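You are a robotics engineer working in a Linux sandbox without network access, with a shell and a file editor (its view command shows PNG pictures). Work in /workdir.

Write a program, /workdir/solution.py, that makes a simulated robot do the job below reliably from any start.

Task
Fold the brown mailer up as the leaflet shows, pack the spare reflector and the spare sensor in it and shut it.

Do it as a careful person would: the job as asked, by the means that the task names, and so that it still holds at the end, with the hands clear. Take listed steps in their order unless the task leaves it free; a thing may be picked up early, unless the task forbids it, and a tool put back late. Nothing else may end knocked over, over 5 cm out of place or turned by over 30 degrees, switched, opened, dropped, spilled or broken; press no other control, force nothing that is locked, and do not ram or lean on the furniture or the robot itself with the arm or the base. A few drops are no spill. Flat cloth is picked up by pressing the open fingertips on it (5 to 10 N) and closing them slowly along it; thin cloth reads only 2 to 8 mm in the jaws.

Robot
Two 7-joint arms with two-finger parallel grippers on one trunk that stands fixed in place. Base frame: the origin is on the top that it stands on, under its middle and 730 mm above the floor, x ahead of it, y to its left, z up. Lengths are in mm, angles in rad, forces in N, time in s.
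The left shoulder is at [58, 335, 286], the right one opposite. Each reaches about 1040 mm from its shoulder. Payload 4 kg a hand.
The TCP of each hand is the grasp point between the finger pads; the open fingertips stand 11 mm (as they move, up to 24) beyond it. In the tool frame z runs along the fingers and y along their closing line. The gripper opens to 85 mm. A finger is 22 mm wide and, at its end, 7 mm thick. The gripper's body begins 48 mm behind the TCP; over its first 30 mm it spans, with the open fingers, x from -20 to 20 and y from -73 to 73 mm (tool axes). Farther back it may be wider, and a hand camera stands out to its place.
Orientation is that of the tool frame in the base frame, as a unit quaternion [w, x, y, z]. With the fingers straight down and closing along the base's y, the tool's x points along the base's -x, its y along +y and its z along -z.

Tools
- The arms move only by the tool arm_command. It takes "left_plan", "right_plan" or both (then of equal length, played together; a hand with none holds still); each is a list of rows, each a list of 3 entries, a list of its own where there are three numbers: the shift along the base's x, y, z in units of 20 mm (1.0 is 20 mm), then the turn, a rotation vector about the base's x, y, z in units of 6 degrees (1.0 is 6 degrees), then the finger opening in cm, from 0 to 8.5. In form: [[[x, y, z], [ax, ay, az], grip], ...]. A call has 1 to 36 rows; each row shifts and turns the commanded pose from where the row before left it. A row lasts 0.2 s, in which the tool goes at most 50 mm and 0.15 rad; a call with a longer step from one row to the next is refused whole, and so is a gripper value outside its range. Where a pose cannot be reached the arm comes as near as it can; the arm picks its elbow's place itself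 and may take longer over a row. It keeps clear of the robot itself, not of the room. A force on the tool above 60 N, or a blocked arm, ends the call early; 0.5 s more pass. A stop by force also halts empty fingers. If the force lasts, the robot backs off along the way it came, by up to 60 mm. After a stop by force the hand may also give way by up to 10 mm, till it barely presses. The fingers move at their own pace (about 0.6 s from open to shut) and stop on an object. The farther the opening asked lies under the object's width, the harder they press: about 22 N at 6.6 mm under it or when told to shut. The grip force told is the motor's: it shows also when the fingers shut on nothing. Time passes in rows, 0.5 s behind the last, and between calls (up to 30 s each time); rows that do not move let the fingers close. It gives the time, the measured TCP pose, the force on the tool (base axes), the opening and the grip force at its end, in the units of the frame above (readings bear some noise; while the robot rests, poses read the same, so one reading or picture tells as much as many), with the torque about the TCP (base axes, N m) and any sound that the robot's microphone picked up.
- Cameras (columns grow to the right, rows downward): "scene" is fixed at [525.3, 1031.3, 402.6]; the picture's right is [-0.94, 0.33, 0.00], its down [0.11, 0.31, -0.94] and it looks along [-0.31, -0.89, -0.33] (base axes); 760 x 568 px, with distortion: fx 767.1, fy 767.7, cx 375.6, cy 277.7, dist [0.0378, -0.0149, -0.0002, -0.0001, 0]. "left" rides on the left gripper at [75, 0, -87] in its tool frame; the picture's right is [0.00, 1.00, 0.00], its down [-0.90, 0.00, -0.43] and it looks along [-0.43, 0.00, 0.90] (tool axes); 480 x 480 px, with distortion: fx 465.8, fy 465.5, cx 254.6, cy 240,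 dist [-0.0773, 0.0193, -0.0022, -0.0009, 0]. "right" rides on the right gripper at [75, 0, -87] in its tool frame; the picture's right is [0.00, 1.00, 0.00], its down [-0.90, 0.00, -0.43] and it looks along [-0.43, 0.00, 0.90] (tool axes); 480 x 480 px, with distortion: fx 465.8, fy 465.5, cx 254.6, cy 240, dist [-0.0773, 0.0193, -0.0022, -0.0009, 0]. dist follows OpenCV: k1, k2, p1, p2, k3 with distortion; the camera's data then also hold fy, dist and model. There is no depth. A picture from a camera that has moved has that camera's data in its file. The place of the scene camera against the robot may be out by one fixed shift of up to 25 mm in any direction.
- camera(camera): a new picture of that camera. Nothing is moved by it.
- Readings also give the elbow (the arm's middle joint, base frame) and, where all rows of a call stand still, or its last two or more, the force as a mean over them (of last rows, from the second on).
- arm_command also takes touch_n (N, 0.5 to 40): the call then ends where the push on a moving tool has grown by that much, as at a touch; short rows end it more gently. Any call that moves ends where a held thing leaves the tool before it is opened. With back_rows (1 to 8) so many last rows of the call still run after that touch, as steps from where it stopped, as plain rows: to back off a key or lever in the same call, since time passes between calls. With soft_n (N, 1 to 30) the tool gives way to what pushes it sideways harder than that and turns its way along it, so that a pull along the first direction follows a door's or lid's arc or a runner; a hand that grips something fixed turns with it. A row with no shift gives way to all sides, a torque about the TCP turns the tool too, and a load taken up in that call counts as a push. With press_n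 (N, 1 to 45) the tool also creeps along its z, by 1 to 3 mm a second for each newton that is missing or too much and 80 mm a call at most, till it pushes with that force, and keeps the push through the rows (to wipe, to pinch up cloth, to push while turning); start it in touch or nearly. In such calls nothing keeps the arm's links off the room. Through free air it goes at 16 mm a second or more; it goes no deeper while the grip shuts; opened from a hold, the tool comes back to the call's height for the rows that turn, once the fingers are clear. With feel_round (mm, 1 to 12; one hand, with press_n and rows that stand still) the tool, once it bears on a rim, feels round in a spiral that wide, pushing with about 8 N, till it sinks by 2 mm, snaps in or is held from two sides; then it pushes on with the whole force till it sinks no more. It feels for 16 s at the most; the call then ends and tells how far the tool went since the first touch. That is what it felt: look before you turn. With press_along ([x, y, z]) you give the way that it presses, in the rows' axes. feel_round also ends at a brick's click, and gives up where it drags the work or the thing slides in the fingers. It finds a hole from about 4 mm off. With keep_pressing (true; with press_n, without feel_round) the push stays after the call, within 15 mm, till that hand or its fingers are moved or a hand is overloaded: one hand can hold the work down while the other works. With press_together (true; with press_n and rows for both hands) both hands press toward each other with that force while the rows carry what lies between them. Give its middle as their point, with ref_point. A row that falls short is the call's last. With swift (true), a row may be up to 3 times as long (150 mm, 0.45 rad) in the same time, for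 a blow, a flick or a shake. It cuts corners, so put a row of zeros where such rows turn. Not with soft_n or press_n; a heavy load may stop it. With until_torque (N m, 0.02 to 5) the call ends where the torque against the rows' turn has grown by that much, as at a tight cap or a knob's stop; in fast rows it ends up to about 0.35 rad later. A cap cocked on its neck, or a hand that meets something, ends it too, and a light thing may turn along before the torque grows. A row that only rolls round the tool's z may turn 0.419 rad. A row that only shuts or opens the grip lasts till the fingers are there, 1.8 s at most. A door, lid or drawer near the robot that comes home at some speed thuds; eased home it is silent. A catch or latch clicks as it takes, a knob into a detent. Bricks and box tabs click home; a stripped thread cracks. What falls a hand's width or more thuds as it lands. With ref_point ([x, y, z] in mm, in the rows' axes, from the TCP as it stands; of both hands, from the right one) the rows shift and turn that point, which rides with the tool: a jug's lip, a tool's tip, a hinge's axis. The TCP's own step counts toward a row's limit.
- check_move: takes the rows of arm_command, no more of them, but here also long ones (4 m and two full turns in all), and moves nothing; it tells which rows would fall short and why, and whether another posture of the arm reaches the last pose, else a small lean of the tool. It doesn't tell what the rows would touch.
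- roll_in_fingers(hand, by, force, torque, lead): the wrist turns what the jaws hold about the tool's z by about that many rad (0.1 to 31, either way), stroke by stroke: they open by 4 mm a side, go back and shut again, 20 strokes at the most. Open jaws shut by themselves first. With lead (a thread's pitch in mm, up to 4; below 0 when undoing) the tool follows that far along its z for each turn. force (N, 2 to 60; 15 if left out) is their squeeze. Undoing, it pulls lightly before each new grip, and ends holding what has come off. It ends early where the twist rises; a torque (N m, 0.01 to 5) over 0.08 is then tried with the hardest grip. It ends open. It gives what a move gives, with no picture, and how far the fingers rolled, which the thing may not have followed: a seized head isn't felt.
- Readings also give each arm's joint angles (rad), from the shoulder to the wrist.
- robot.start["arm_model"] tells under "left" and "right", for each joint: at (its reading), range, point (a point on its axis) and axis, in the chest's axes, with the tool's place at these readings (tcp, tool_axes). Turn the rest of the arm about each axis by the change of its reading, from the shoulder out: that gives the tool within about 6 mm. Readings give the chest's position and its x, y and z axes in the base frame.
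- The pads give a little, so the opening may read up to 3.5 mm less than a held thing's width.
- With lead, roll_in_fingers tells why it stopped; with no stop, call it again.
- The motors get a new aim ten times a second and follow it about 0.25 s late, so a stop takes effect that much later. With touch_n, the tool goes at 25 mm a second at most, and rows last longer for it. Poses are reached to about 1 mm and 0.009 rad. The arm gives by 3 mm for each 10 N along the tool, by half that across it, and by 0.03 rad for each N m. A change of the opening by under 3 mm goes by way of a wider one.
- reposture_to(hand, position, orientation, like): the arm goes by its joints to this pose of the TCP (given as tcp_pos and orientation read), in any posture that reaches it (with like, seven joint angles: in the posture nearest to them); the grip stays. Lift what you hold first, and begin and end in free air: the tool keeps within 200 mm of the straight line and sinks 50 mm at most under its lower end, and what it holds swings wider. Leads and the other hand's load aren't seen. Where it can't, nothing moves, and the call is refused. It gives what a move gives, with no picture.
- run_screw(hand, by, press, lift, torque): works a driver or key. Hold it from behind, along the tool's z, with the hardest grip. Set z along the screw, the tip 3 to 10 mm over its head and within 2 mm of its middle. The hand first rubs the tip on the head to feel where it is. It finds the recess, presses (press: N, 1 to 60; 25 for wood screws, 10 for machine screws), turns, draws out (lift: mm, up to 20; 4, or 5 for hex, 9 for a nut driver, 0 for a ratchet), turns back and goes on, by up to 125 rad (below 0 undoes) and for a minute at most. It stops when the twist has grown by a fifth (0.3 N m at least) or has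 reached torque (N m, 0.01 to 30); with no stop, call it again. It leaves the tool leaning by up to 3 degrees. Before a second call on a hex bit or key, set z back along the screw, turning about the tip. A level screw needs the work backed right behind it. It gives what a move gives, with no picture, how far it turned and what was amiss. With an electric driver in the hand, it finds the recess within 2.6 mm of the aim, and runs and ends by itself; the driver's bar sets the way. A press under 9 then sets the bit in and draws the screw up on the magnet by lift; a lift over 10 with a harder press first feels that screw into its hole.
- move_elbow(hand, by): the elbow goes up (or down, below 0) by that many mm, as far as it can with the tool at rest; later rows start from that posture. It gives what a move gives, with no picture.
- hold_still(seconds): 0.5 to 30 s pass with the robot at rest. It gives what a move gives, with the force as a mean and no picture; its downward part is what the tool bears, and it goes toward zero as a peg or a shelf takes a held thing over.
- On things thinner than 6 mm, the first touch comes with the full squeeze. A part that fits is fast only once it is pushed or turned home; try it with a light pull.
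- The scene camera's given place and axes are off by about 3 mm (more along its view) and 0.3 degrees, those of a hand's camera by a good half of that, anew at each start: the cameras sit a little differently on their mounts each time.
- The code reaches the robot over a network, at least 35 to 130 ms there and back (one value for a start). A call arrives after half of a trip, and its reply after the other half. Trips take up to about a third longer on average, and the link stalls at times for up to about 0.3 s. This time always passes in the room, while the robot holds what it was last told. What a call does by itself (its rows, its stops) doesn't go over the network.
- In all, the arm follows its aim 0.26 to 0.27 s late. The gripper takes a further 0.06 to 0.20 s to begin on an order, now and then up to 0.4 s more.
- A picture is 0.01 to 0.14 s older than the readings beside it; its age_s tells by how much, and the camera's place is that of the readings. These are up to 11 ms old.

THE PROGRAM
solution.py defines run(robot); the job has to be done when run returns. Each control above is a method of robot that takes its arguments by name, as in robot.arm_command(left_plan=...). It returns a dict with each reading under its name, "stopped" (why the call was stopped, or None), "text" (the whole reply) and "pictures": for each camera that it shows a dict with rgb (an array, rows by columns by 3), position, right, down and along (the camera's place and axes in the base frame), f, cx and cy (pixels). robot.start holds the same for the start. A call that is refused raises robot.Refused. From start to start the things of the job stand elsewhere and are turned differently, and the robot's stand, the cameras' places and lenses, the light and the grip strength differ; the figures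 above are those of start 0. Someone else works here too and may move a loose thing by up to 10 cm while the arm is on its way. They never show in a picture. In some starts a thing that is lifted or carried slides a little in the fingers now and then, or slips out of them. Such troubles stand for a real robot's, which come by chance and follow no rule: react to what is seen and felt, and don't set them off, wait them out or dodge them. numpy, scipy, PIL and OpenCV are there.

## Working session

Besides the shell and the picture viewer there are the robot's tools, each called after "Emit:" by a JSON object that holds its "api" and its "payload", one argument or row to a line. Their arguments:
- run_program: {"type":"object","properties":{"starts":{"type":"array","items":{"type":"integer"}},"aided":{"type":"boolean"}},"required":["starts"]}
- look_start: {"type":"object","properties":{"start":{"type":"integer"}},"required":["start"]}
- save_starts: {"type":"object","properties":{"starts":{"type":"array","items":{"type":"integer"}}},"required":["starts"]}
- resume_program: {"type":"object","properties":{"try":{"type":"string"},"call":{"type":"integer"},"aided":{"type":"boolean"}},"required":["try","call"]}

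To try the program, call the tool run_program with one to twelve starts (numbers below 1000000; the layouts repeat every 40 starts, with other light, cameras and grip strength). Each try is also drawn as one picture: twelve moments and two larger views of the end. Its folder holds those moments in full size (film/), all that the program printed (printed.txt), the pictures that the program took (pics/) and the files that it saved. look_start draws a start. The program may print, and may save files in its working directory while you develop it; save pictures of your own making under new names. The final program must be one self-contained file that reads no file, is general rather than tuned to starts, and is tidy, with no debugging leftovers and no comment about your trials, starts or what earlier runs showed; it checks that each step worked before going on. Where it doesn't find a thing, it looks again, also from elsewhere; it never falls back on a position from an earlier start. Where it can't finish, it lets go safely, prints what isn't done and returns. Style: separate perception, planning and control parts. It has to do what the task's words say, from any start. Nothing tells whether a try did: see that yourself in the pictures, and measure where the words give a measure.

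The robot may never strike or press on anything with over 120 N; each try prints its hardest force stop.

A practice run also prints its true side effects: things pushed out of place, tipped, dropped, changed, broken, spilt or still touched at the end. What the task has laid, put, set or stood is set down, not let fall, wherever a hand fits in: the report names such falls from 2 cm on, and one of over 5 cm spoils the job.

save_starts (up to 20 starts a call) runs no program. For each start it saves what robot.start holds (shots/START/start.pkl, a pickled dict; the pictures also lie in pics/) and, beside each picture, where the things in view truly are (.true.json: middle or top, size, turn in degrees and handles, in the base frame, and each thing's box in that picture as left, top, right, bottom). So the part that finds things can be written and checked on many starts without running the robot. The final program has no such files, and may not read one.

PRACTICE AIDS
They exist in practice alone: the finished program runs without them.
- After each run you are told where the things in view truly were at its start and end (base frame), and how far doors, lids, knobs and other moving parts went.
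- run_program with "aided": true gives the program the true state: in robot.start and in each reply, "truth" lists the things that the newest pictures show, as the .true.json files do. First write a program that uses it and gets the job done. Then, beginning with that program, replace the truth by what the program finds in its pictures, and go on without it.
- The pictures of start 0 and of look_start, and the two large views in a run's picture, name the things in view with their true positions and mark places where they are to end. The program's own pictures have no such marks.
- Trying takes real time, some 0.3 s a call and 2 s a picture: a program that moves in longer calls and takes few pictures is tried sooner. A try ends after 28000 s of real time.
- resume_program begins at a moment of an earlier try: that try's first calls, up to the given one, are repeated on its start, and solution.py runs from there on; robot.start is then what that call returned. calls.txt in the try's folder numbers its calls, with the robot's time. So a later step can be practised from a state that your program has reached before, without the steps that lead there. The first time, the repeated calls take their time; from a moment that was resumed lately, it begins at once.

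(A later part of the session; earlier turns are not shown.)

```bash
cd /workdir && cat src/a_head.py src/a_model.py
```

```text
"""Fold the flat brown mailer, pack the reflector and the sensor in it and shut it.

Parts: geometry (hand and mailer models), perception, control, planning, and the job's steps.
Lengths are in mm and angles in degrees. The mailer's own frame has u along its front wall,
v from the front wall toward the lid and z up; side +1 is the side of +u.
"""
from contextlib import suppress
from itertools import islice, product

import cv2
import numpy as np
from scipy.ndimage import binary_fill_holes
from scipy.spatial.transform import Rotation

# ------------------------------------------------------------------------------------------
# Geometry
# ------------------------------------------------------------------------------------------

X, Y, UP = np.eye(3)
HANDS = ("left", "right")
HAND = {1: "left", -1: "right"}
SIDE = {"left": 1, "right": -1}
SHOULDER = {"left": np.array([60., 330., 286.]), "right": np.array([60., -330., 286.])}
UPPER_ARM, FOREARM, WRIST_BACK = 420.8, 314.4, 309.5
NEAREST, FARTHEST, MOST_BEND = 264, 715, 110
OPEN = 85


def vec(*values):
    return np.array(values, float)


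def unit(a):
    return a / np.linalg.norm(a)


def sin(angle):
    return np.sin(np.radians(angle))


def cos(angle):
    return np.cos(np.radians(angle))


def wrap(angle):
    return (angle + 180) % 360 - 180


def bearing(a):
    return np.degrees(np.arctan2(a[1], a[0]))


def heading(angle):
    return vec(cos(angle), sin(angle), 0)


def turn(axis, angle=1.0):
    """The rotation by |axis| * angle degrees about axis."""
    return cv2.Rodrigues(np.radians(angle) * np.asarray(axis, float))[0]


def turn_vector(rotation):
    return np.degrees(Rotation.from_matrix(rotation).as_rotvec())


def tool_frame(z, x):
    z = unit(z)
    x = unit(x - z * (x @ z))
    return np.column_stack([x, np.cross(z, x), z])


def tool(azimuth, forward=0.0, left=0.0):
    """Fingers down, the camera's side toward azimuth, the wrist leaning toward +x and +y."""
    return turn(vec(-left, forward, 0)) @ tool_frame(-UP, heading(azimuth))


def tool_angles(rotation):
    """The azimuth and the lean (a turn vector) of a tool frame."""
    axis = np.cross(-UP, rotation[:, 2])
    size = np.linalg.norm(axis)
    lean = axis * np.degrees(np.arctan2(size, -rotation[2, 2])) / max(size, 1e-9)
    return bearing(turn(-lean) @ rotation[:, 0]), lean


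def wrist_from_shoulder(hand, position, rotation):
    return position - WRIST_BACK * rotation[:, 2] - SHOULDER[hand]


def wrist_bend(hand, position, rotation):
    """The angle between the forearm and the fingers, with the elbow up."""
    wrist = wrist_from_shoulder(hand, position, rotation)
    reach = np.linalg.norm(wrist)
    along = np.clip((reach ** 2 + FOREARM ** 2 - UPPER_ARM ** 2) / (2 * reach * FOREARM), -1, 1)
    ahead, _, up = tool_frame(wrist, UP).T[[2, 1, 0]]
    return np.degrees(np.arccos((along * ahead - np.sqrt(1 - along ** 2) * up) @ rotation[:, 2]))


def tip_length(opening):
    """How far the fingertips stand beyond the TCP."""
    return np.sqrt(57.5 ** 2 - (opening / 2 - 5.5) ** 2) - 33


def tip_corners(opening, fingers=(1, -1)):
    """Corners of the fingertips in tool axes, from the point midway between the tips."""
    profile = ((10.5, 0.5, 0), (10.5, 6.5, 0), (11, 0, -1), (11, 7, -1), (8, 13, -6.5))
    return np.array([(k * x, f * (opening / 2 + y), z) for f in fingers for k in (1, -1) for x, y, z in profile])


def finger_parts(opening):
    """Convex bodies, in tool axes, that cover the two fingers and their links."""
    half, tip = opening / 2, tip_length(opening)
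    pad = ((11, half, tip), (11, half + 8, tip), (8, half + 14, tip - 6), (11, half, tip - 40), (13, half + 21, tip - 40))
    links = ((18, half - 2, tip - 40), (16, half + 24, tip - 38), (16, half + 40, tip - 52), (20, 8, -55), (20, 70, -55))
    return [np.array([(k * x, finger * y, z) for k in (1, -1) for x, y, z in part])
            for finger in (1, -1) for part in (pad, links)]


def tips_at(point, rotation, opening):
    """The waypoint that has the point midway between the fingertips."""
    return point - rotation[:, 2] * tip_length(opening), rotation, opening


def tips_against(point, direction, rotation, opening=0):
    """The waypoint at which the fingertips, coming along direction, just touch the plane through point."""
    lead = (tip_corners(opening) @ rotation.T @ direction).max()
    return tips_at(point - lead * direction, rotation, opening)


def tips_on(point, rotation, opening=0):
    return tips_against(point, -UP, rotation, opening)


def with_grip(waypoint, opening):
    return waypoint[0], waypoint[1], opening


def shifted(waypoint, shift):
    return waypoint[0] + shift, waypoint[1], waypoint[2]


def drawn_back(waypoint, distance):
    return shifted(waypoint, -distance * waypoint[1][:, 2])


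def mirrored(half):
    return half + [(-u, v) for u, v in half[::-1]]


def blank_panels():
    """For each panel: its parent, a point and the axis of its crease, and its outline on the flat blank."""
    panels = {
        "base": (None, (0, 0), (1, 0), mirrored([(108, -66.5), (108, 66.5)])),
        "front": ("base", (0, -66.5), (-1, 0), mirrored([(105.5, -129.5), (105.5, -66.5)])),
        "back": ("base", (0, 66.5), (1, 0), mirrored([(105.5, 66.5), (105.5, 129.5)])),
        "lid": ("back", (0, 129.5), (1, 0), mirrored([(97.5, 129.5), (97.5, 259.5)])),
        "tuck": ("lid", (0, 259.5), (1, 0), mirrored([(92.5, 259.5), (92.5, 298), (87, 310), (75, 315.5)])),
    }
    ear = [(104.5, 69.5), (163, 69.5), (167, 73.5), (167, 111.5), (142, 125), (104.5, 127.5)]
    wing = [(96.5, 131), (104, 132.5), (116, 138.5), (126, 148.5), (138, 165.5), (151, 186), (151, 233), (96.5, 252.5)]
    for side in (1, -1):
        for name, parent, crease, outline in (
                ("back ear", "back", 104.5, ear),
                ("front ear", "front", 104.5, [(u, -v) for u, v in ear[::-1]]),
                ("outer", "base", 108, [(108, -66.5), (114, -68), (171, -68), (171, 68), (114, 68), (108, 66.5)]),
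                ("top", ("outer", side), 171, [(171, -64), (178, -64), (178, 64), (171, 64)]),
                ("inner", ("top", side), 178, [(178, -64), (239, -61), (239, 61), (178, 64)]),
                ("wing", "lid", 96.5, wing)):
            panels[name, side] = parent, (side * crease, 0), (0, -side), [(side * u, v) for u, v in outline][::side]
    return {name: (parent, vec(*point, CARD / 2), vec(*axis, 0), np.array([(u, v, CARD / 2) for u, v in outline]))
            for name, (parent, point, axis, outline) in panels.items()}


CARD = 3.0
PANELS = blank_panels()


class Mailer:
    """Where the mailer's base lies ("x", "y", "yaw"), and by how much each panel is folded."""

    def __init__(self, values):
        self.values = {**dict.fromkeys(list(PANELS)[1:], 0.0), **values}
        self.origin = vec(self["x"], self["y"], 0)
        self.frame = turn(UP, self["yaw"])
        self.u, self.v = self.frame[:, 0], self.frame[:, 1]

    def __getitem__(self, name):
        return self.values[name]

    def changed(self, values):
        return Mailer({**self.values, **values})

    def place(self):
        return {name: self[name] for name in ("x", "y", "yaw")}

    def faces_robot(self):
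        """Whether the front wall lies toward the robot, or sideways; the job is done with it lying away."""
        return abs(wrap(self["yaw"] - 90)) > 50

    def point(self, u, v, z):
        return self.origin + self.frame @ vec(u, v, z)

    def tool(self, azimuth, forward=0.0, left=0.0):
        """A tool frame as tool() gives it, with the front wall's side taken for +x."""
        return turn(UP, self["yaw"] - 90) @ tool(azimuth, forward, left)

    def placements(self):
        """For each panel, the rotation and shift that take it from the flat blank to its place."""
        placed = {"base": (self.frame, self.origin)}
        for name, (parent, point, axis, _) in list(PANELS.items())[1:]:
            rotation, shift = placed[parent]
            fold = turn(axis, self[name])
            placed[name] = rotation @ fold, shift + rotation @ (point - fold @ point)
        return placed

    def outlines(self):
        return {name: PANELS[name][3] @ rotation.T + shift for name, (rotation, shift) in self.placements().items()}

    def slabs(self):
        """For each panel, the corners of its lower face and then those of its upper face."""
        return {name: np.vstack([PANELS[name][3] + k * CARD / 2 * UP for k in (-1, 1)]) @ rotation.T + shift
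                for name, (rotation, shift) in self.placements().items()}

    def inside(self):
        """The corners of the space that the packed items take."""
        return np.array([self.point(*corner) for corner in product((-85, 85), (-45, 55), (0, 25))])


class Item:
    """A spare part: a block of that size whose middle stands over centre, its length along yaw."""

    SIZES = {"reflector": (80, 51, 17), "sensor": (68, 41, 21)}

    def __init__(self, name, centre, yaw):
        self.name, self.centre, self.yaw = name, vec(centre[0], centre[1], 0), yaw
        self.length, self.width, self.height = self.SIZES[name]

    def outline(self, margin=0.0, height=0.0):
        along = heading(self.yaw) * (self.length / 2 + margin)
        across = heading(self.yaw + 90) * (self.width / 2 + margin)
        return self.centre + height * UP + np.array([along + across, across - along, -along - across, along - across])
```

```bash
cd /workdir && cat src/c_plan.py
```

```text
# ------------------------------------------------------------------------------------------
# Planning
# ------------------------------------------------------------------------------------------


def eased(hand, waypoint):
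    """The waypoint, shifted level toward or from the shoulder till the arm is at ease there."""
    point, rotation, opening = waypoint
    wrist = wrist_from_shoulder(hand, point, rotation)
    outward = heading(bearing(wrist))
    point = point + max(np.sqrt(max(NEAREST ** 2 - wrist[2] ** 2, 0)) - wrist @ outward, 0) * outward
    for _ in range(30):
        if np.linalg.norm(wrist_from_shoulder(hand, point, rotation)) > FARTHEST or wrist_bend(hand, point, rotation) > MOST_BEND:
            point = point - 8 * outward
    return point, rotation, opening


def free_route(hand, start, goal, height=0, wound=0.0):
    """Waypoints up, over at that height or above, and down to goal. They turn the way that the last joint,
    wound as far as given, allows, and keep within the arm's reach."""
    (p0, r0, _), (p1, r1, opening) = start, goal
    height = max(p0[2], p1[2], height)
    (az0, lean0), (az1, lean1) = tool_angles(r0), tool_angles(r1)
    out0, out1 = (bearing(wrist_from_shoulder(hand, p, r)) for p, r in ((p0, r0), (p1, r1)))
    twist = wrap(az1 - out1) - (wound + wrap(az0 - out0 - wound)) + out1 - out0
    path = []
    for k in np.linspace(0, 1, int(max(abs(twist) / 33, np.linalg.norm((p1 - p0)[:2]) / 130)) + 2):
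        point, rotation = vec(*(p0 + k * (p1 - p0))[:2], height), turn(lean0 + k * (lean1 - lean0)) @ tool(az0 + k * twist)
        path.append(eased(hand, (point, rotation, opening if k else start[2])))
    return path + [goal]


def within_reach(hand, waypoint):
    wrist = wrist_from_shoulder(hand, *waypoint[:2])
    twist = wrap(tool_angles(waypoint[1])[0] - bearing(wrist))
    return NEAREST - 1 <= np.linalg.norm(wrist) <= FARTHEST and abs(twist) <= 150 and abs(bearing(wrist)) < 125


def hand_balls(waypoint):
    """Balls (x, y, z, radius) that cover the fingers, the gripper, its camera and the wrist."""
    position, rotation, opening = waypoint
    balls = [(0, k * y, z, radius) for k in (1, -1) for y, z, radius in
             ((opening / 2 + 4, 8, 11), (opening / 2 + 8, -16, 13), (opening / 2 + 18, -42, 15), (58, -75, 15))]
    balls += [(0, 0, -z, 44) for z in range(110, 340, 45)]
    balls += [(82, 0, -97, 22), (58, 28, -152, 28), (58, -28, -152, 28), (-40, 0, -100, 20)]
    balls = np.array(balls, float)
    balls[:, :3] = balls[:, :3] @ rotation.T + position
    return balls


def gap(balls, others):
    distances = np.linalg.norm(balls[:, None, :3] - others[:, :3], axis=2)
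    return (distances - balls[:, None, 3] - others[:, 3]).min()


def robot_balls():
    """Balls that cover the two arms' columns and the mast between them."""
    balls = [(x, y, z, 48 if z < 220 else 68) for x, y, _ in SHOULDER.values() for z in range(10, 320, 30)]
    balls += [(0, 0, 20, 52), (25, 0, 70, 40)] + [(-0.125 * z, 0, z, 32) for z in range(70, 700, 35)]
    return np.array(balls, float)


class Site:
    """The free bench, the fixed things round it, and where on it the mailer lies at each stage of the job:
    while flat, while the lid is rising, for packing and the wings, for the tuck flap, and for shutting.
    On a walled bench a wall stands ahead, with the leaflet's easel before it on the left."""

    def __init__(self, bench, walled):
        self.bench, self.fixed = bench, robot_balls()
        self.wall, self.lead = np.inf, 1
        places = {"flat": (280, 0), "rising": (380, 0), "wings": (280, 0), "tuck": (280, 0), "shut": (280, 0)}
        if walled:
            edge = far_edge(bench)
            self.wall, self.lead = np.percentile(edge[:, 0], 85), -1
            easel = edge[(edge[:, 0] < self.wall - 150) & (edge[:, 1] > -150)]
            slope = [(x + 25 + 0.72 * z, y, z, 20) for x, y in easel[2::5] for z in range(10, 270, 25)]
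            self.fixed = np.vstack([self.fixed, *slope, (self.wall + 1e6, 0, 0, 1e6)])
            y = min(easel[:, 1].min(initial=np.inf) - 280, -150)
            places = {"flat": (min(380, self.wall - 260), y), "rising": (440, y), "wings": (285, -150),
                      "tuck": (min(245, self.wall - 395), -140), "shut": (min(190, self.wall - 460), -160)}
        self.places = {stage: Mailer({"x": x, "y": y, "yaw": 90}) for stage, (x, y) in places.items()}

    def flank(self, side, distance):
        """The y that lies that far to this side of all the places."""
        return side * (max(side * place["y"] for place in self.places.values()) + distance)

    def off_wall(self, waypoint):
        """The waypoint, drawn in if the hand would come near the wall."""
        balls = hand_balls(waypoint)
        return shifted(waypoint, -max((balls[:, 0] + balls[:, 3]).max() + 25 - self.wall, 0) * X)

    def obstacles(self, mailer, items=()):
        """Balls on the fixed things, on what stands up of the mailer, and on these items."""
        points = [outline.mean(0) + k * (point - outline.mean(0)) for outline in mailer.outlines().values()
                  for a, b in zip(outline, np.roll(outline, -1, 0))
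                  for point in np.linspace(a, b, int(np.linalg.norm(b - a) // 25) + 2) for k in (1, 0.6, 0.2)]
        balls = [(*point, 3) for point in points if point[2] > 8]
        balls += [(*(item.centre + 10 * UP + k * item.length * heading(item.yaw)), item.width / 2)
                  for item in items for k in (-0.3, 0, 0.3)]
        return np.vstack([self.fixed, *balls])


class Crease:
    """A point on a crease whose panel lies along flat and folds toward rise; paths for shut fingers on it."""

    def __init__(self, point, flat, rise=UP):
        self.point, self.flat, self.rise = point, flat, rise

    def along(self, angle):
        return self.flat * cos(angle) + self.rise * sin(angle)

    def at(self, angle, radius):
        return self.point + radius * self.along(angle)

    def push(self, rotation, angle, radius):
        """The fingertips on the panel's outer face."""
        inward = self.along(angle + 90)
        return tips_against(self.at(angle, radius) - inward * CARD / 2, inward, rotation)

    def sweep(self, rotation, angles, radius):
        return [self.push(rotation, angle, radius) for angle in angles]

    def beside(self, rotation, distance, height):
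        """The fingertips that far from the crease and that high above the bench."""
        return tips_on(vec(*(self.point + distance * self.flat)[:2], height), rotation)

    def prop(self, rotation, angle, length, bite=0, under=20):
        """The fingers' side against the free edge of the rising panel."""
        return self.beside(rotation, length * cos(angle) + CARD / 2 * sin(angle) + 13 - bite,
                           max(1.5, CARD / 2 + length * sin(angle) - under))


class SideWall:
    """Waypoints for the hand that rolls a side wall. The wall's folds are those of its outer panel, of the
    narrow strip on its top, and of its inner panel."""

    V = 30

    def __init__(self, mailer, side):
        self.mailer, self.side = mailer, side
        self.rotation = mailer.tool(0, 17)
        self.crease = Crease(mailer.point(side * 108, self.V, CARD / 2), side * mailer.u)

    def at(self, u, z, opening=0, tilt=0, width=0):
        """The fingertips about u and at the height z when they stand that wide; tilt leans the wrist inward."""
        rotation = self.mailer.tool(0, 17, -self.side * tilt)
        return with_grip(tips_on(self.mailer.point(self.side * u, self.V, z), rotation, width), opening)

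    def astride(self, z, width):
        """The fingers open by that width, the outer one on the upright wall."""
        return self.at(110 - width / 2, z, width, width=width)

    def under_edge(self, outer, inner, clear=0):
        point = self.crease.at(outer, 70) + 62 * self.crease.along(outer + inner) + (13 + clear) * self.crease.flat
        return tips_on(vec(*point[:2], max(4, point[2] - 25)), self.rotation)

    def on_inner_panel(self, outer, top, inner, radius, opening=0):
        """The finger that is nearer the mailer's middle on the inner panel, at these three folds."""
        along, rotation = self.crease.along, self.rotation
        point = self.crease.at(outer, 63) + 7 * along(outer + top) + radius * along(outer + top + inner)
        inward = along(outer + top + inner + 90)
        finger = -np.sign(rotation[:, 1] @ self.crease.flat)
        middle = rotation @ vec(0, finger * (opening / 2 + 3.5), 0)
        lead = ((tip_corners(opening, (finger,)) @ rotation.T - middle) @ inward).max()
        return tips_at(point - (lead + CARD / 2) * inward - middle, rotation, opening)

    def on_top(self, v, z, opening=0):
        return with_grip(tips_on(self.mailer.point(self.side * 104, v, z), self.mailer.tool(0, 12)), opening)


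def front_crease(mailer, u):
    return Crease(mailer.point(u, -66.5, CARD / 2), -mailer.v)


def back_ear_crease(mailer, side):
    return Crease(mailer.point(side * 104.5, 98, CARD / 2), side * mailer.u)


def front_pinch(mailer, u, azimuth):
    """The way in to the raised front wall, ending with the wall pinched."""
    crease, rotation = front_crease(mailer, u), mailer.tool(azimuth, 20)
    path = [tips_at(crease.at(angle, 38), rotation, opening) for angle, opening in ((48, 60), (58, 40), (66, 20), (70, 0))]
    return [drawn_back(path[0], 35)] + path


def carried(waypoint, mailer, goal):
    """The waypoint of a hand that holds the mailer, once the mailer has come to goal."""
    rotation = goal.frame @ mailer.frame.T
    return goal.origin + rotation @ (waypoint[0] - mailer.origin), rotation @ waypoint[1], waypoint[2]


def front_lift(mailer, u, frame):
    """The two strokes in which the fingers' narrow side raises the flat front wall by its edge: a short one by
    friction, and a long one from below."""
    crease, rotation = front_crease(mailer, u), mailer.tool(*frame)
    short = ((0, -7, -5), (0, -7, 3), (0, -7, 3), (0, 10, 3), (10, 13, 3), (20, 15, 3), (30, 15, 4))
    long = ((0, -3, -22), (0, -10, -14), (0, -10, -2), (10, 10, 9), (20, 10, 10), (32, 10, 13), (45, 9, 16), (57, 7, 18),
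            (68, 5, 18), (80, 3, 18))
    return [[crease.beside(rotation, 63 * cos(angle) + 11 - bite, 63 * sin(angle) - under) for angle, bite, under in stroke]
            for stroke in (short, long)]


def plan_handles(mailer, site):
    """Ways to raise the front wall and carry the blank to its place by it, the best first. Each gives the lifting
    hand's side, its place along the wall, its frame for the lift, its azimuth for the pinch, and the place and
    frame of the pinning hand."""
    goal, options = site.places["flat"], []
    fixed = site.obstacles(mailer.changed({"front": 0, ("front ear", 1): 0, ("front ear", -1): 0}))
    for side, u, azimuth, lean in product((1, -1) if site.lead > 0 else (-1,), (40, 10, -40, 70, -70), (-90, 90), (0, -10, 10)):
        _, lift = front_lift(mailer, side * u, (0, 0, side * lean))
        pinch = front_pinch(mailer, side * u, side * azimuth)[-1]
        poses = [lift[2], lift[-1], pinch]
        if not all(within_reach(HAND[side], pose) for pose in poses + [carried(pinch, mailer, goal)]):
            continue
        lifter = np.vstack([hand_balls(pose) for pose in poses])
        if gap(lifter, fixed) < 12:
            continue
        for pin_u, pin_v, pin_azimuth, pin_lean in product((0, -20, -45, -80), (45, 20), (180, -78, 0), (0, 12)):
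            place, frame = (side * (u + pin_u), pin_v, CARD), (side * pin_azimuth, pin_lean)
            pin = tips_on(mailer.point(*place), mailer.tool(*frame), OPEN)
            if abs(place[0]) > 110 or not within_reach(HAND[-side], pin):
                continue
            room = min(gap(hand_balls(pin), fixed), gap(hand_balls(pin), lifter))
            if room > 10:
                cost = (abs(lean) + pin_lean + abs(u - 40) / 8 + abs(pin_u) / 4 + (azimuth > 0) * 5
                        + (pin_azimuth != 180) * 6 + max(0, 25 - room) - side)
                options.append((cost, side, side * u, (0, 0, side * lean), side * azimuth, place, frame))
    return [option[1:] for option in sorted(options, key=lambda option: option[0])]


def between(mailer, goal, share):
    values = {name: mailer[name] + share * (goal[name] - mailer[name]) for name in ("x", "y")}
    return mailer.changed({**values, "yaw": mailer["yaw"] + share * wrap(goal["yaw"] - mailer["yaw"])})


def turning_stations(mailer, site):
    """The poses through which a blank that faces the robot slides into the open and turns round clockwise."""
    if not mailer.faces_robot():
        return []
    stations = []
    for share in np.linspace(0, 1, 15):
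        yaw = mailer["yaw"] - share * ((mailer["yaw"] - 95) % 360)
        middle = site.places["flat"].origin + vec(-125, 45, 0) + max(2.5 * share - 1.5, 0) * vec(30, 35, 0)
        x, y, _ = middle - 60 * heading(yaw + 90)
        stations.append(mailer.changed({"x": x, "y": y, "yaw": wrap(yaw)}))
    return stations


def work_area(stations):
    """How far each cell lies from all that the flat blank sweeps on its way through the stations, from where it
    slides forward, and from where the fingers work round it at the last."""
    flat = [Mailer(station.place()) for station in stations]
    flat.append(flat[-1].changed({"x": flat[-1]["x"] + 100}))
    swept = [outline for a, b in zip(flat, flat[1:]) for share in np.linspace(0, 1, 12)
             for outline in between(a, b, share).outlines().values()]
    swept.append([flat[-2].point(u, v, 0) for u, v in ((268, -20), (268, 45), (195, 120), (-195, 120), (-268, 45), (-268, -20))])
    return cv2.distanceTransform(1 - BENCH.fill(swept), cv2.DIST_L2, 5) * BENCH.cell


def room_for(item, distances):
    """The least of the distances under the item."""
    under = BENCH.fill([item.outline()]) > 0
    return distances[under].min() if under.any() else 0.0


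class Grasp:
    """A hand's hold on an item: across its width, the wrist leaning along its length toward the camera.
    The hand may come skewed, offset along the item, or aside, so that the closing fingers slide the item."""

    def __init__(self, hand, item, half_turn, lean, skew=0, offset=0, aside=0):
        self.hand, self.item, self.half_turn, self.lean = hand, item, half_turn, lean
        self.skew, self.offset, self.aside = skew, offset, aside

    def pose(self, centre, azimuth, opening):
        """The waypoint for the item standing at centre with its length along azimuth."""
        rotation = turn(UP, azimuth) @ tool(0, self.lean)
        point = centre + self.offset * heading(azimuth) + 3 * UP + 6 * rotation[:, 2] * (1, 1, 0)
        return with_grip(tips_on(point, rotation, self.item.width), opening)

    def pick(self):
        azimuth = self.item.yaw + self.half_turn
        opening = min(OPEN, self.item.width + 26 + 2 * abs(self.aside))
        return self.pose(self.item.centre + self.aside * heading(azimuth + 90), azimuth + self.skew, opening)

    def hover(self):
        return drawn_back(self.pick(), 70)

    def put(self, centre, azimuth):
        return self.pose(centre, azimuth, self.item.width - 8)


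def plan_grasps(item, obstacles, bench, leans):
    """Holds on the item that the hands can take, the best first."""
    options, spare = [], (OPEN - item.width) / 2 - 5
    for hand, half_turn, lean, skew, offset, aside in product(HANDS, (0, 180), leans, (0, 12, -12, 22, -22), (0, 15),
                                                              (0, spare, -spare)):
        grasp = Grasp(hand, item, half_turn, lean, skew, offset, aside)
        pick = grasp.pick()
        if abs(aside) + abs(skew) > spare + 12 or not all(within_reach(hand, pose) for pose in (pick, grasp.hover(), shifted(pick, 35 * UP))):
            continue
        balls = hand_balls(pick)
        room = gap(balls, obstacles)
        if room > 5:
            columns, rows = np.clip(BENCH.cells(balls).astype(int), 0, np.array(bench.shape[::-1]) - 1).T
            awkward = abs(lean) * (2 if lean < 0 else 1) + 2.5 * abs(skew) + offset + 1.5 * abs(aside)
            across = max(0, -SIDE[hand] * item.centre[1])
            options.append((awkward + across / 4 + 2 * (~bench[rows, columns]).sum() + 2 * max(0, 25 - room), grasp))
    return [grasp for _, grasp in sorted(options, key=lambda option: option[0])]


def plan_spots(item, free, site, side):
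    """Places on that side of the mailer's where the item can wait, its length pointing ahead; the best first."""
    wanted = vec(265, site.flank(side, 320), 0)
    spots = [Item(item.name, (x, site.flank(side, y)), 0) for x in range(190, 420, 15) for y in range(230, 560, 15)]
    spots = [spot for spot in spots if room_for(spot, free) > 18]
    return sorted(spots, key=lambda spot: np.linalg.norm(spot.centre - wanted))


def way_to_spot(grasp, spot, height=35):
    """The way of the lifted item from where it lies to above the spot."""
    start = shifted(with_grip(grasp.pick(), grasp.item.width - 8), height * UP)
    return free_route(grasp.hand, start, shifted(grasp.put(spot.centre, spot.yaw), height * UP))[:-1]


def slot_in(mailer, item, side):
    return mailer.point(side * (60 - 0.55 * item.width), 5, CARD)


def way_to_slot(grasp, mailer, side):
    """The way of the lifted item: low to the mailer's side, then over the side wall to above its slot."""
    azimuth, near = mailer["yaw"] - 90, np.sign((grasp.item.centre - mailer.origin) @ mailer.u)
    gate = Item(grasp.item.name, mailer.point(near * 215, -12, 0), azimuth)
    low, slot = way_to_spot(grasp, gate), grasp.put(slot_in(mailer, grasp.item, side), azimuth)
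    over = shifted(slot, 84 * UP)
    high = (vec(*low[-1][0][:2], over[0][2]), *over[1:])
    return low + [high, shifted(over, -8 * mailer.v), over]


def way_is_free(hand, way, obstacles):
    return all(within_reach(hand, pose) and gap(hand_balls(pose), obstacles) > 5 for pose in way)
```

```bash
cd /workdir && sed -n 1,360p src/e_job.py
```

```text
# ------------------------------------------------------------------------------------------
# The job
# ------------------------------------------------------------------------------------------

SIDES = (1, -1)
LOOKS = {"front": (150, -85, 250, 0, 16, 0), "above": (140, -120, 390, 0, 10, 0), "side": (175, -75, 190, 55, 9, 12)}
SURVEY = ((300, 240, -90), (380, 150, 0), (300, 240, 90))


def require(condition, trouble):
    if not condition:
        raise StepFailed(trouble)


def still(rows, opening=None):
    return [(None, None, opening)] * rows


class Worker:
    """What all the steps share: the arms, the eyes, and what is known of the things."""

    def __init__(self, robot):
        self.arms = Arms(robot)
        self.eyes = Eyes(self.arms)
        self.mailer = self.site = self.held = None
        self.items = {}

    def use_site(self, site):
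        self.site = site
        for side in SIDES:
            self.arms.homes[HAND[side]][1] = float(site.flank(side, 250))

    def glance(self, sides, doubts=None, shift=0):
        """Brings what is known of the mailer up to date, from where these hands are. doubts gives the folds
        that may have changed, with what is expected of them."""
        views, expected = [self.eyes.view(HAND[side]) for side in sides], self.mailer.changed(doubts or {})
        dbg_track(expected, doubts, shift, len(views), self.eyes)  #DBG
        seen = track_mailer(views, expected, doubts or (), shift)
        if mismatch(views, seen) > 0.02:
            again = track_mailer(views, expected, doubts or (), 110)
            seen = min((seen, again), key=lambda mailer: mismatch(views, mailer))
        seen = dbg_seen(seen, mismatch(views, seen), doubts)  #DBG
        self.mailer = seen
        require(mismatch(views, seen) < 0.2, "the mailer does not look as it should")

    def look_pose(self, side, where="front"):
        """A place for looking at the mailer: over a front corner, from higher up, or from the side."""
        u, v, z, azimuth, forward, outward = LOOKS[where]
        frame = self.mailer
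        if frame.faces_robot():
            x, y, _ = frame.point(0, 110, 0)
            frame = Mailer({"x": x, "y": y, "yaw": 90})
        pose = frame.point(side * u, v, z), frame.tool(side * azimuth, forward, side * outward), OPEN
        return eased(HAND[side], self.site.off_wall(pose))

    def look(self, sides, doubts=None, shift=0, where="front"):
        self.arms.travel({HAND[side]: self.look_pose(side, where) for side in sides})
        self.glance(sides, doubts, shift)

    def follow(self, hand, path, speed=45, **options):
        require(self.arms.follow(hand, path, speed, **options), f"the {hand} hand was stopped ({self.arms.trouble()})")

    def both(self, path_of, speed=45, **options):
        done = self.arms.move({HAND[side]: path_of(side) for side in SIDES}, speed, **options)
        require(done, f"the hands were stopped ({self.arms.trouble()})")

    def pin(self, hand, place, frame, force=28):
        """Presses the blank on the bench with the open fingers."""
        point, rotation = self.mailer.point(*place), self.mailer.tool(*frame)
        self.arms.travel({hand: tips_on(point + 8 * UP, rotation, OPEN)})
        self.follow(hand, [tips_on(point - 11 * UP, rotation, OPEN)], 5)
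        pressure = self.arms.force(hand)[2]
        require(pressure > 12, "the pinning hand does not bear on the blank")
        if pressure < force - 4:
            self.follow(hand, [tips_on(point - min(22, 1 + 10 * force / pressure) * UP, rotation, OPEN)], 4)

    def require_pinch(self, hand, what, thickness=CARD):
        require(abs(self.arms.opening(hand) - thickness) < 2 + thickness / 6, f"the {hand} hand missed the {what}")

    def let_go(self, hand, opening=40):
        pose = with_grip(self.arms.here(hand), opening)
        self.arms.follow(hand, [pose] * 3 + [shifted(drawn_back(pose, 45), 15 * UP)])

    def hands_off(self):
        """Sets down what is carried, lets go and lifts both hands clear."""
        if self.held:
            hand, self.held = self.held.hand, None
            self.arms.feel(hand, -self.arms.here(hand)[0][2] * UP, 4)
            self.let_go(hand, min(OPEN, self.arms.opening(hand) + 12))
        for hand in HANDS:
            if 1.5 < self.arms.opening(hand) < 14:
                self.let_go(hand, 30)
            position, rotation, _ = self.arms.here(hand)
            if position[2] < 200:
                self.arms.follow(hand, [(vec(*position[:2], 200), rotation, None)], 25)

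    def attempt(self, step, arguments, folds, tries=4):
        """Does a step. After a failure it takes the hands off, looks at these folds and begins the step anew."""
        for number in range(tries):
            try:
                if number:
                    self.hands_off()
                if number and folds:
                    self.look(SIDES, {name: self.mailer[name] for name in folds}, 40, "above")
                return step(*arguments)
            except (StepFailed, self.arms.robot.Refused) as trouble:
                print(f"{step.__name__.replace('_', ' ')}: {trouble}")
                dbg("FAILED", step.__name__, trouble)  #DBG
        raise DeadEnd(f"{tries} attempts failed")


class Surveyor(Worker):
    """Finds the things."""

    def views_from(self, places, height=400):
        """A view from each hand at its (x, y, azimuth)."""
        self.arms.travel({hand: eased(hand, (vec(x, y, height), tool(azimuth), OPEN))
                          for hand, (x, y, azimuth) in places.items()})
        return [self.eyes.view(hand) for hand in places]

    def overview(self):
        return [view for x, y, azimuth in SURVEY
                for view in self.views_from({HAND[side]: (x, side * y, side * azimuth) for side in SIDES})]

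    def survey(self):
        self.arms.draw_in()
        views = self.overview()
        mailer, share = search_blank(views)
        require(share > 0.4, "the flat mailer is not to be seen")
        self.mailer = self.eyes.calibrate(views, mailer)
        dbg_seen(self.mailer, mismatch(views, self.mailer), None); dbg(self.eyes.mounts, self.eyes.gains)  #DBG
        require(mismatch(views, self.mailer) < 0.1, "the views of the flat mailer do not agree")
        if self.mailer.faces_robot():
            views += self.views_from({HAND[side]: (380, side * 150, -side * 150) for side in SIDES})
        bench = bench_map(views, self.mailer)
        self.use_site(Site(bench, self.mailer.faces_robot() and far_edge(bench)[:, 0].max() > 540))
        dbg("SITE", self.site.wall, {k: (round(p["x"]), round(p["y"])) for k, p in self.site.places.items()})  #DBG
        for name in Item.SIZES:
            self.find(name, views)

    def find(self, name, views=()):
        """Finds an item: in these views, else from above its last place, else all over the bench."""
        item, sure = search_item(views, name, self.site.bench)
        guess = item or self.items.get(name)
        if sure < 0.5 and guess:
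            side = 1 if guess.centre[1] > 0 else -1
            self.stand_by(HAND[-side])
            for ahead, azimuth in ((80, 0), (20, -side * 50)):
                x, y = max(guess.centre[0] + ahead, 310), guess.centre[1] - side * 50
                closer = self.views_from({HAND[side]: (x, y, azimuth)}, 330)
                item, sure = max((item, sure), search_item(closer, name, self.site.bench), key=lambda found: found[1])
                if sure >= 0.5:
                    break
        if item is None:
            wide = self.views_from({HAND[side]: (330, side * 320, -side * 35) for side in SIDES})
            item, sure = search_item(wide + self.overview(), name, self.site.bench)
        require(item, f"the {name} is not to be seen")
        dbg_item(item, sure)  #DBG
        self.items[name] = item

    def stand_by(self, hand):
        place = vec(350, self.site.flank(SIDE[hand], 320), 300)
        if np.linalg.norm(self.arms.here(hand)[0] - place) > 30:
            self.arms.travel({hand: (place, tool(0), None)})


class Packer(Surveyor):
    """Moves the two items."""

    def obstacles(self, name):
        return self.site.obstacles(self.mailer, [item for other, item in self.items.items() if other != name])

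    def plan_packing(self, item, mailer, side):
        """A hold by the near hand in which the item can go straight into the mailer, and the way there."""
        obstacles = self.site.obstacles(mailer)
        for grasp in plan_grasps(item, obstacles, self.site.bench, range(10, 37, 4)):
            if grasp.skew == grasp.offset == grasp.aside == 0 and SIDE[grasp.hand] * (item.centre[1] - mailer["y"]) > 0:
                way = way_to_slot(grasp, mailer, side)
                if way_is_free(grasp.hand, way, obstacles):
                    yield grasp, way

    def plan_parking(self, item, stations):
        """A hold in which the item can go to a free spot beside the work place, and the way there."""
        ground = self.site.bench & (BENCH.fill([other.outline(25) for other in self.items.values() if other.name != item.name]) == 0)
        ground = ground | (BENCH.fill([item.outline(25)]) > 0)
        free = cv2.distanceTransform(ground.astype(np.uint8), cv2.DIST_L2, 5) * BENCH.cell
        free, obstacles = np.minimum(free, work_area(stations)), self.obstacles(item.name)
        spots = {hand: plan_spots(item, free, self.site, SIDE[hand])[:40] for hand in HANDS}
        for grasp in plan_grasps(item, obstacles, self.site.bench, range(-18, 55, 6))[:80]:
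            for spot in spots[grasp.hand]:
                way = way_to_spot(grasp, spot)
                if way_is_free(grasp.hand, way, obstacles):
                    yield grasp, way
                    break

    def approach(self, name, plans):
        """Brings a hand over the item by the first plan that the robot can carry out, and looks closely."""
        item = self.items[name]
        for grasp, way in islice(plans(item), 40):
            self.stand_by(HAND[-SIDE[grasp.hand]])
            if self.arms.reaches({grasp.hand: self.arms.route(grasp.hand, grasp.hover(), 220) + [grasp.pick()] + way}):
                break
            dbg("  no:", grasp.hand, grasp.half_turn, grasp.lean, grasp.skew, grasp.offset, grasp.aside, grasp.pick()[0])  #DBG
        else:
            raise StepFailed(f"no hand can take the {name}")
        dbg("grasp", name, grasp.hand, grasp.half_turn, grasp.lean, grasp.skew, grasp.offset, grasp.aside, way[-1][0])  #DBG
        self.arms.travel({grasp.hand: grasp.hover()}, 220)
        if self.arms.elbow_sticks_out(grasp.hand, way[-1]):
            self.arms.go_home(grasp.hand)
            self.arms.travel({grasp.hand: grasp.hover()}, 220)
        view = self.eyes.view(grasp.hand)
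        sharpness, seen = fit_outline(view, item, 22, item.yaw + np.arange(-12, 13))
        coloured, _ = judge_item(view, seen)
        dbg_item(seen, sharpness, coloured)  #DBG
        if sharpness < (0.35 if np.linalg.norm(seen.centre - item.centre) < 6 else 0.5) or coloured < 0.1:
            self.arms.follow(grasp.hand, [drawn_back(grasp.hover(), 90)] * 4)
            self.find(name, [view, self.eyes.view(grasp.hand)])
            return None
        self.items[name] = grasp.item = seen
        return grasp, way

    def transfer(self, name, plans):
        """Picks the item up, carries it along the planned way and sets it down."""
        for _ in range(3):
            ready = self.approach(name, plans)
            if ready:
                break
        require(ready, f"the {name} is not where it was seen")
        grasp, way = ready
        hand, width = grasp.hand, grasp.item.width
        self.follow(hand, [grasp.hover(), drawn_back(grasp.pick(), 36)], 20)
        require(self.arms.feel(hand, 36 * grasp.pick()[1][:, 2], 6) > 33, f"the fingers touched something above the {name}")
        self.follow(hand, still(5, width - 8))
        if abs(self.arms.opening(hand) - width) > 4:
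            self.let_go(hand, width + 26)
            raise StepFailed(f"the fingers missed the {name}")
        self.held = grasp
        lifted = shifted(self.arms.here(hand), 35 * UP)
        arrived = self.arms.follow(hand, [lifted] + way[1:] + still(2), 30, spin=6, carrying=True)
        drop = way[-1][0][2] - grasp.pick()[0][2]
        left = drop - self.arms.feel(hand, -(drop + 3) * UP, 3, 4) if arrived else drop
        if self.arms.opening(hand) < width - 5:
            self.held = None
            self.items[name] = Item(name, self.arms.pose(hand)[0], grasp.item.yaw)
            raise StepFailed(f"the {name} slipped out of the fingers")
        require(left < 12, f"the hand with the {name} was stopped ({self.arms.trouble()})")
        self.held = None
        pose = with_grip(self.arms.here(hand), width + 10)
        self.follow(hand, [pose] * 4 + [shifted(drawn_back(pose, 25), 10 * UP), shifted(drawn_back(pose, 70), 50 * UP)]
                    + still(3), 30)
        azimuth = tool_angles(pose[1])[0]
        self.items[name] = Item(name, pose[0] + 15 * pose[1][:, 2] - grasp.offset * heading(azimuth), azimuth)
        view = self.eyes.view(hand)
        sharpness, seen = fit_outline(view, self.items[name], 20, self.items[name].yaw + np.arange(-10, 11))
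        dbg_item(seen, sharpness, *judge_item(view, seen))  #DBG
        require(sharpness > 0.45 and judge_item(view, seen)[0] > 0.1, f"the {name} is not where it was set down")
        self.items[name] = seen

    def with_search(self, name, step):
        """Does step; if it fails, the item is looked for before the next attempt."""
        try:
            step()
        except StepFailed:
            self.hands_off()
            self.find(name)
            raise

    def clear_away(self, name):
        """Moves the item aside if it lies where the mailer is to be folded."""
        item, site = self.items[name], self.site
        stations = [self.mailer, *turning_stations(self.mailer, site), site.places["flat"]]
        if room_for(item, work_area(stations)) < 10 or site.flank(-1, 255) < item.centre[1] < site.flank(1, 255):
            self.with_search(name, lambda: self.transfer(name, lambda item: self.plan_parking(item, stations)))

    def is_packed(self, name):
        corners = (self.items[name].outline() - self.mailer.origin) @ self.mailer.frame
        return abs(corners[:, 0]).max() < 92 and abs(corners[:, 1] - 6).max() < 61

    def pack(self, name):
        others = [self.items[other] for other in self.items if other != name and self.is_packed(other)]
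        offset = (others[0] if others else self.items[name]).centre - self.mailer.origin
        side = np.sign(offset @ self.mailer.u) * (-1 if others else 1)

        def step():
            if not any(self.plan_packing(self.items[name], self.mailer, side)):
                self.transfer(name, lambda item: self.plan_parking(item, [self.mailer]))
            self.transfer(name, lambda item: self.plan_packing(item, self.mailer, side))
            require(self.is_packed(name), f"the {name} does not lie well inside")

        if not self.is_packed(name):
            self.with_search(name, step)


class Folder(Surveyor):
    """Folds the blank up into an open box."""

    def raise_edge(self, hand, rotation, crease, length, bite=13):
        """Lifts a flat panel by its edge: first a little by friction, then from below to nearly upright."""
        def at(distance, z):
            return crease.beside(rotation, distance + 7, z)

        self.arms.travel({hand: at(length + 7, 5)}, 130)
        self.follow(hand, [at(length + beyond, -3) for beyond in (7, 7, 3 - bite)], 4)
        self.follow(hand, [at(length * cos(angle) - depth, length * sin(angle) - 3)
                           for angle, depth in ((7, bite), (15, bite), (30, min(bite, 11)), (42, min(bite, 11)))], 4)
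        self.follow(hand, [at(length + 3, 22), at(length + 16, 14), at(length + 16, 2)], 12)
        stations = ((10, 8, 12), (20, 8, 12), (32, 8, 14), (45, 6, 17), (57, 3, 20), (68, 0, 20), (80, 0, 20))
        self.follow(hand, [crease.prop(rotation, angle, length, *rest) for angle, *rest in stations], 12)

    def ease_back(self, hand, rotation, crease, length):
        self.follow(hand, [crease.prop(rotation, angle, length + 3) for angle in (68, 55, 40, 20)], 12)

    def lies_at(self, stage):
        place = self.site.places[stage]
        return np.linalg.norm(self.mailer.origin - place.origin) < 15 and abs(wrap(self.mailer["yaw"] - 90)) < 5

    def pin_and_check(self, side, place, frame):
        """Pins the blank hard with one hand, while the hand of this side looks whether it still lies as it did."""
        self.pin(HAND[-side], place, frame, 42)
        expected = self.mailer
        self.glance([side])
        require(np.linalg.norm(self.mailer.point(*place) - expected.point(*place)) < 20, "the blank has been moved")

    def carry(self, hand, stations):
        """Slides the mailer through the stations by what this hand holds of it."""
        pose = self.arms.here(hand)
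        self.arms.follow(hand, [carried(pose, self.mailer, station) for station in stations] + still(2), 9, spin=1.8)
        self.mailer = self.mailer.changed(stations[-1].place())

    def turn_blank(self):
        """Raises a back ear of a blank that faces the robot, and turns the blank round by it."""
        if not self.mailer.faces_robot():
            return
        ear, place = ("back ear", -1), (70, 98, CARD)
        frames = [(180, lean) for lean in (0, -12, -20)
                  if within_reach("right", tips_on(self.mailer.point(*place), self.mailer.tool(180, lean), OPEN))]
        require(frames, "the right hand cannot pin the blank")
        self.arms.travel({"left": self.look_pose(1)})
        self.pin_and_check(1, place, frames[0])
        crease, rotation = back_ear_crease(self.mailer, -1), self.mailer.tool(180)
        if self.mailer[ear] < 31:
            self.raise_edge("left", rotation, crease, 62.5, bite=10)
            self.ease_back("left", rotation, crease, 62.5)
        path = [tips_at(crease.at(angle, 32), rotation, opening) for angle, opening in ((42, 76), (62, 44), (78, 20), (90, 0))]
        self.arms.travel({"left": drawn_back(path[0], 55)}, 110)
        self.follow("left", path + still(3), 8)
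        self.require_pinch("left", "back ear")
        self.stand_by("right")
        self.carry("left", turning_stations(self.mailer, self.site))
        self.let_go("left", 70)
        self.look(SIDES, {ear: 43}, 15)
        require(not self.mailer.faces_robot(), "the blank has not turned round")

    def fetch_blank(self):
        """Raises the front wall and carries the blank by it to the work place. Returns the side of the hand."""
        for hand in HANDS:
            self.arms.go_home(hand)
        self.both(lambda side: [shifted(self.arms.here(HAND[side]), -150 * UP)])
        for side, u, lifting, azimuth, place, frame in plan_handles(self.mailer, self.site)[:25]:
```

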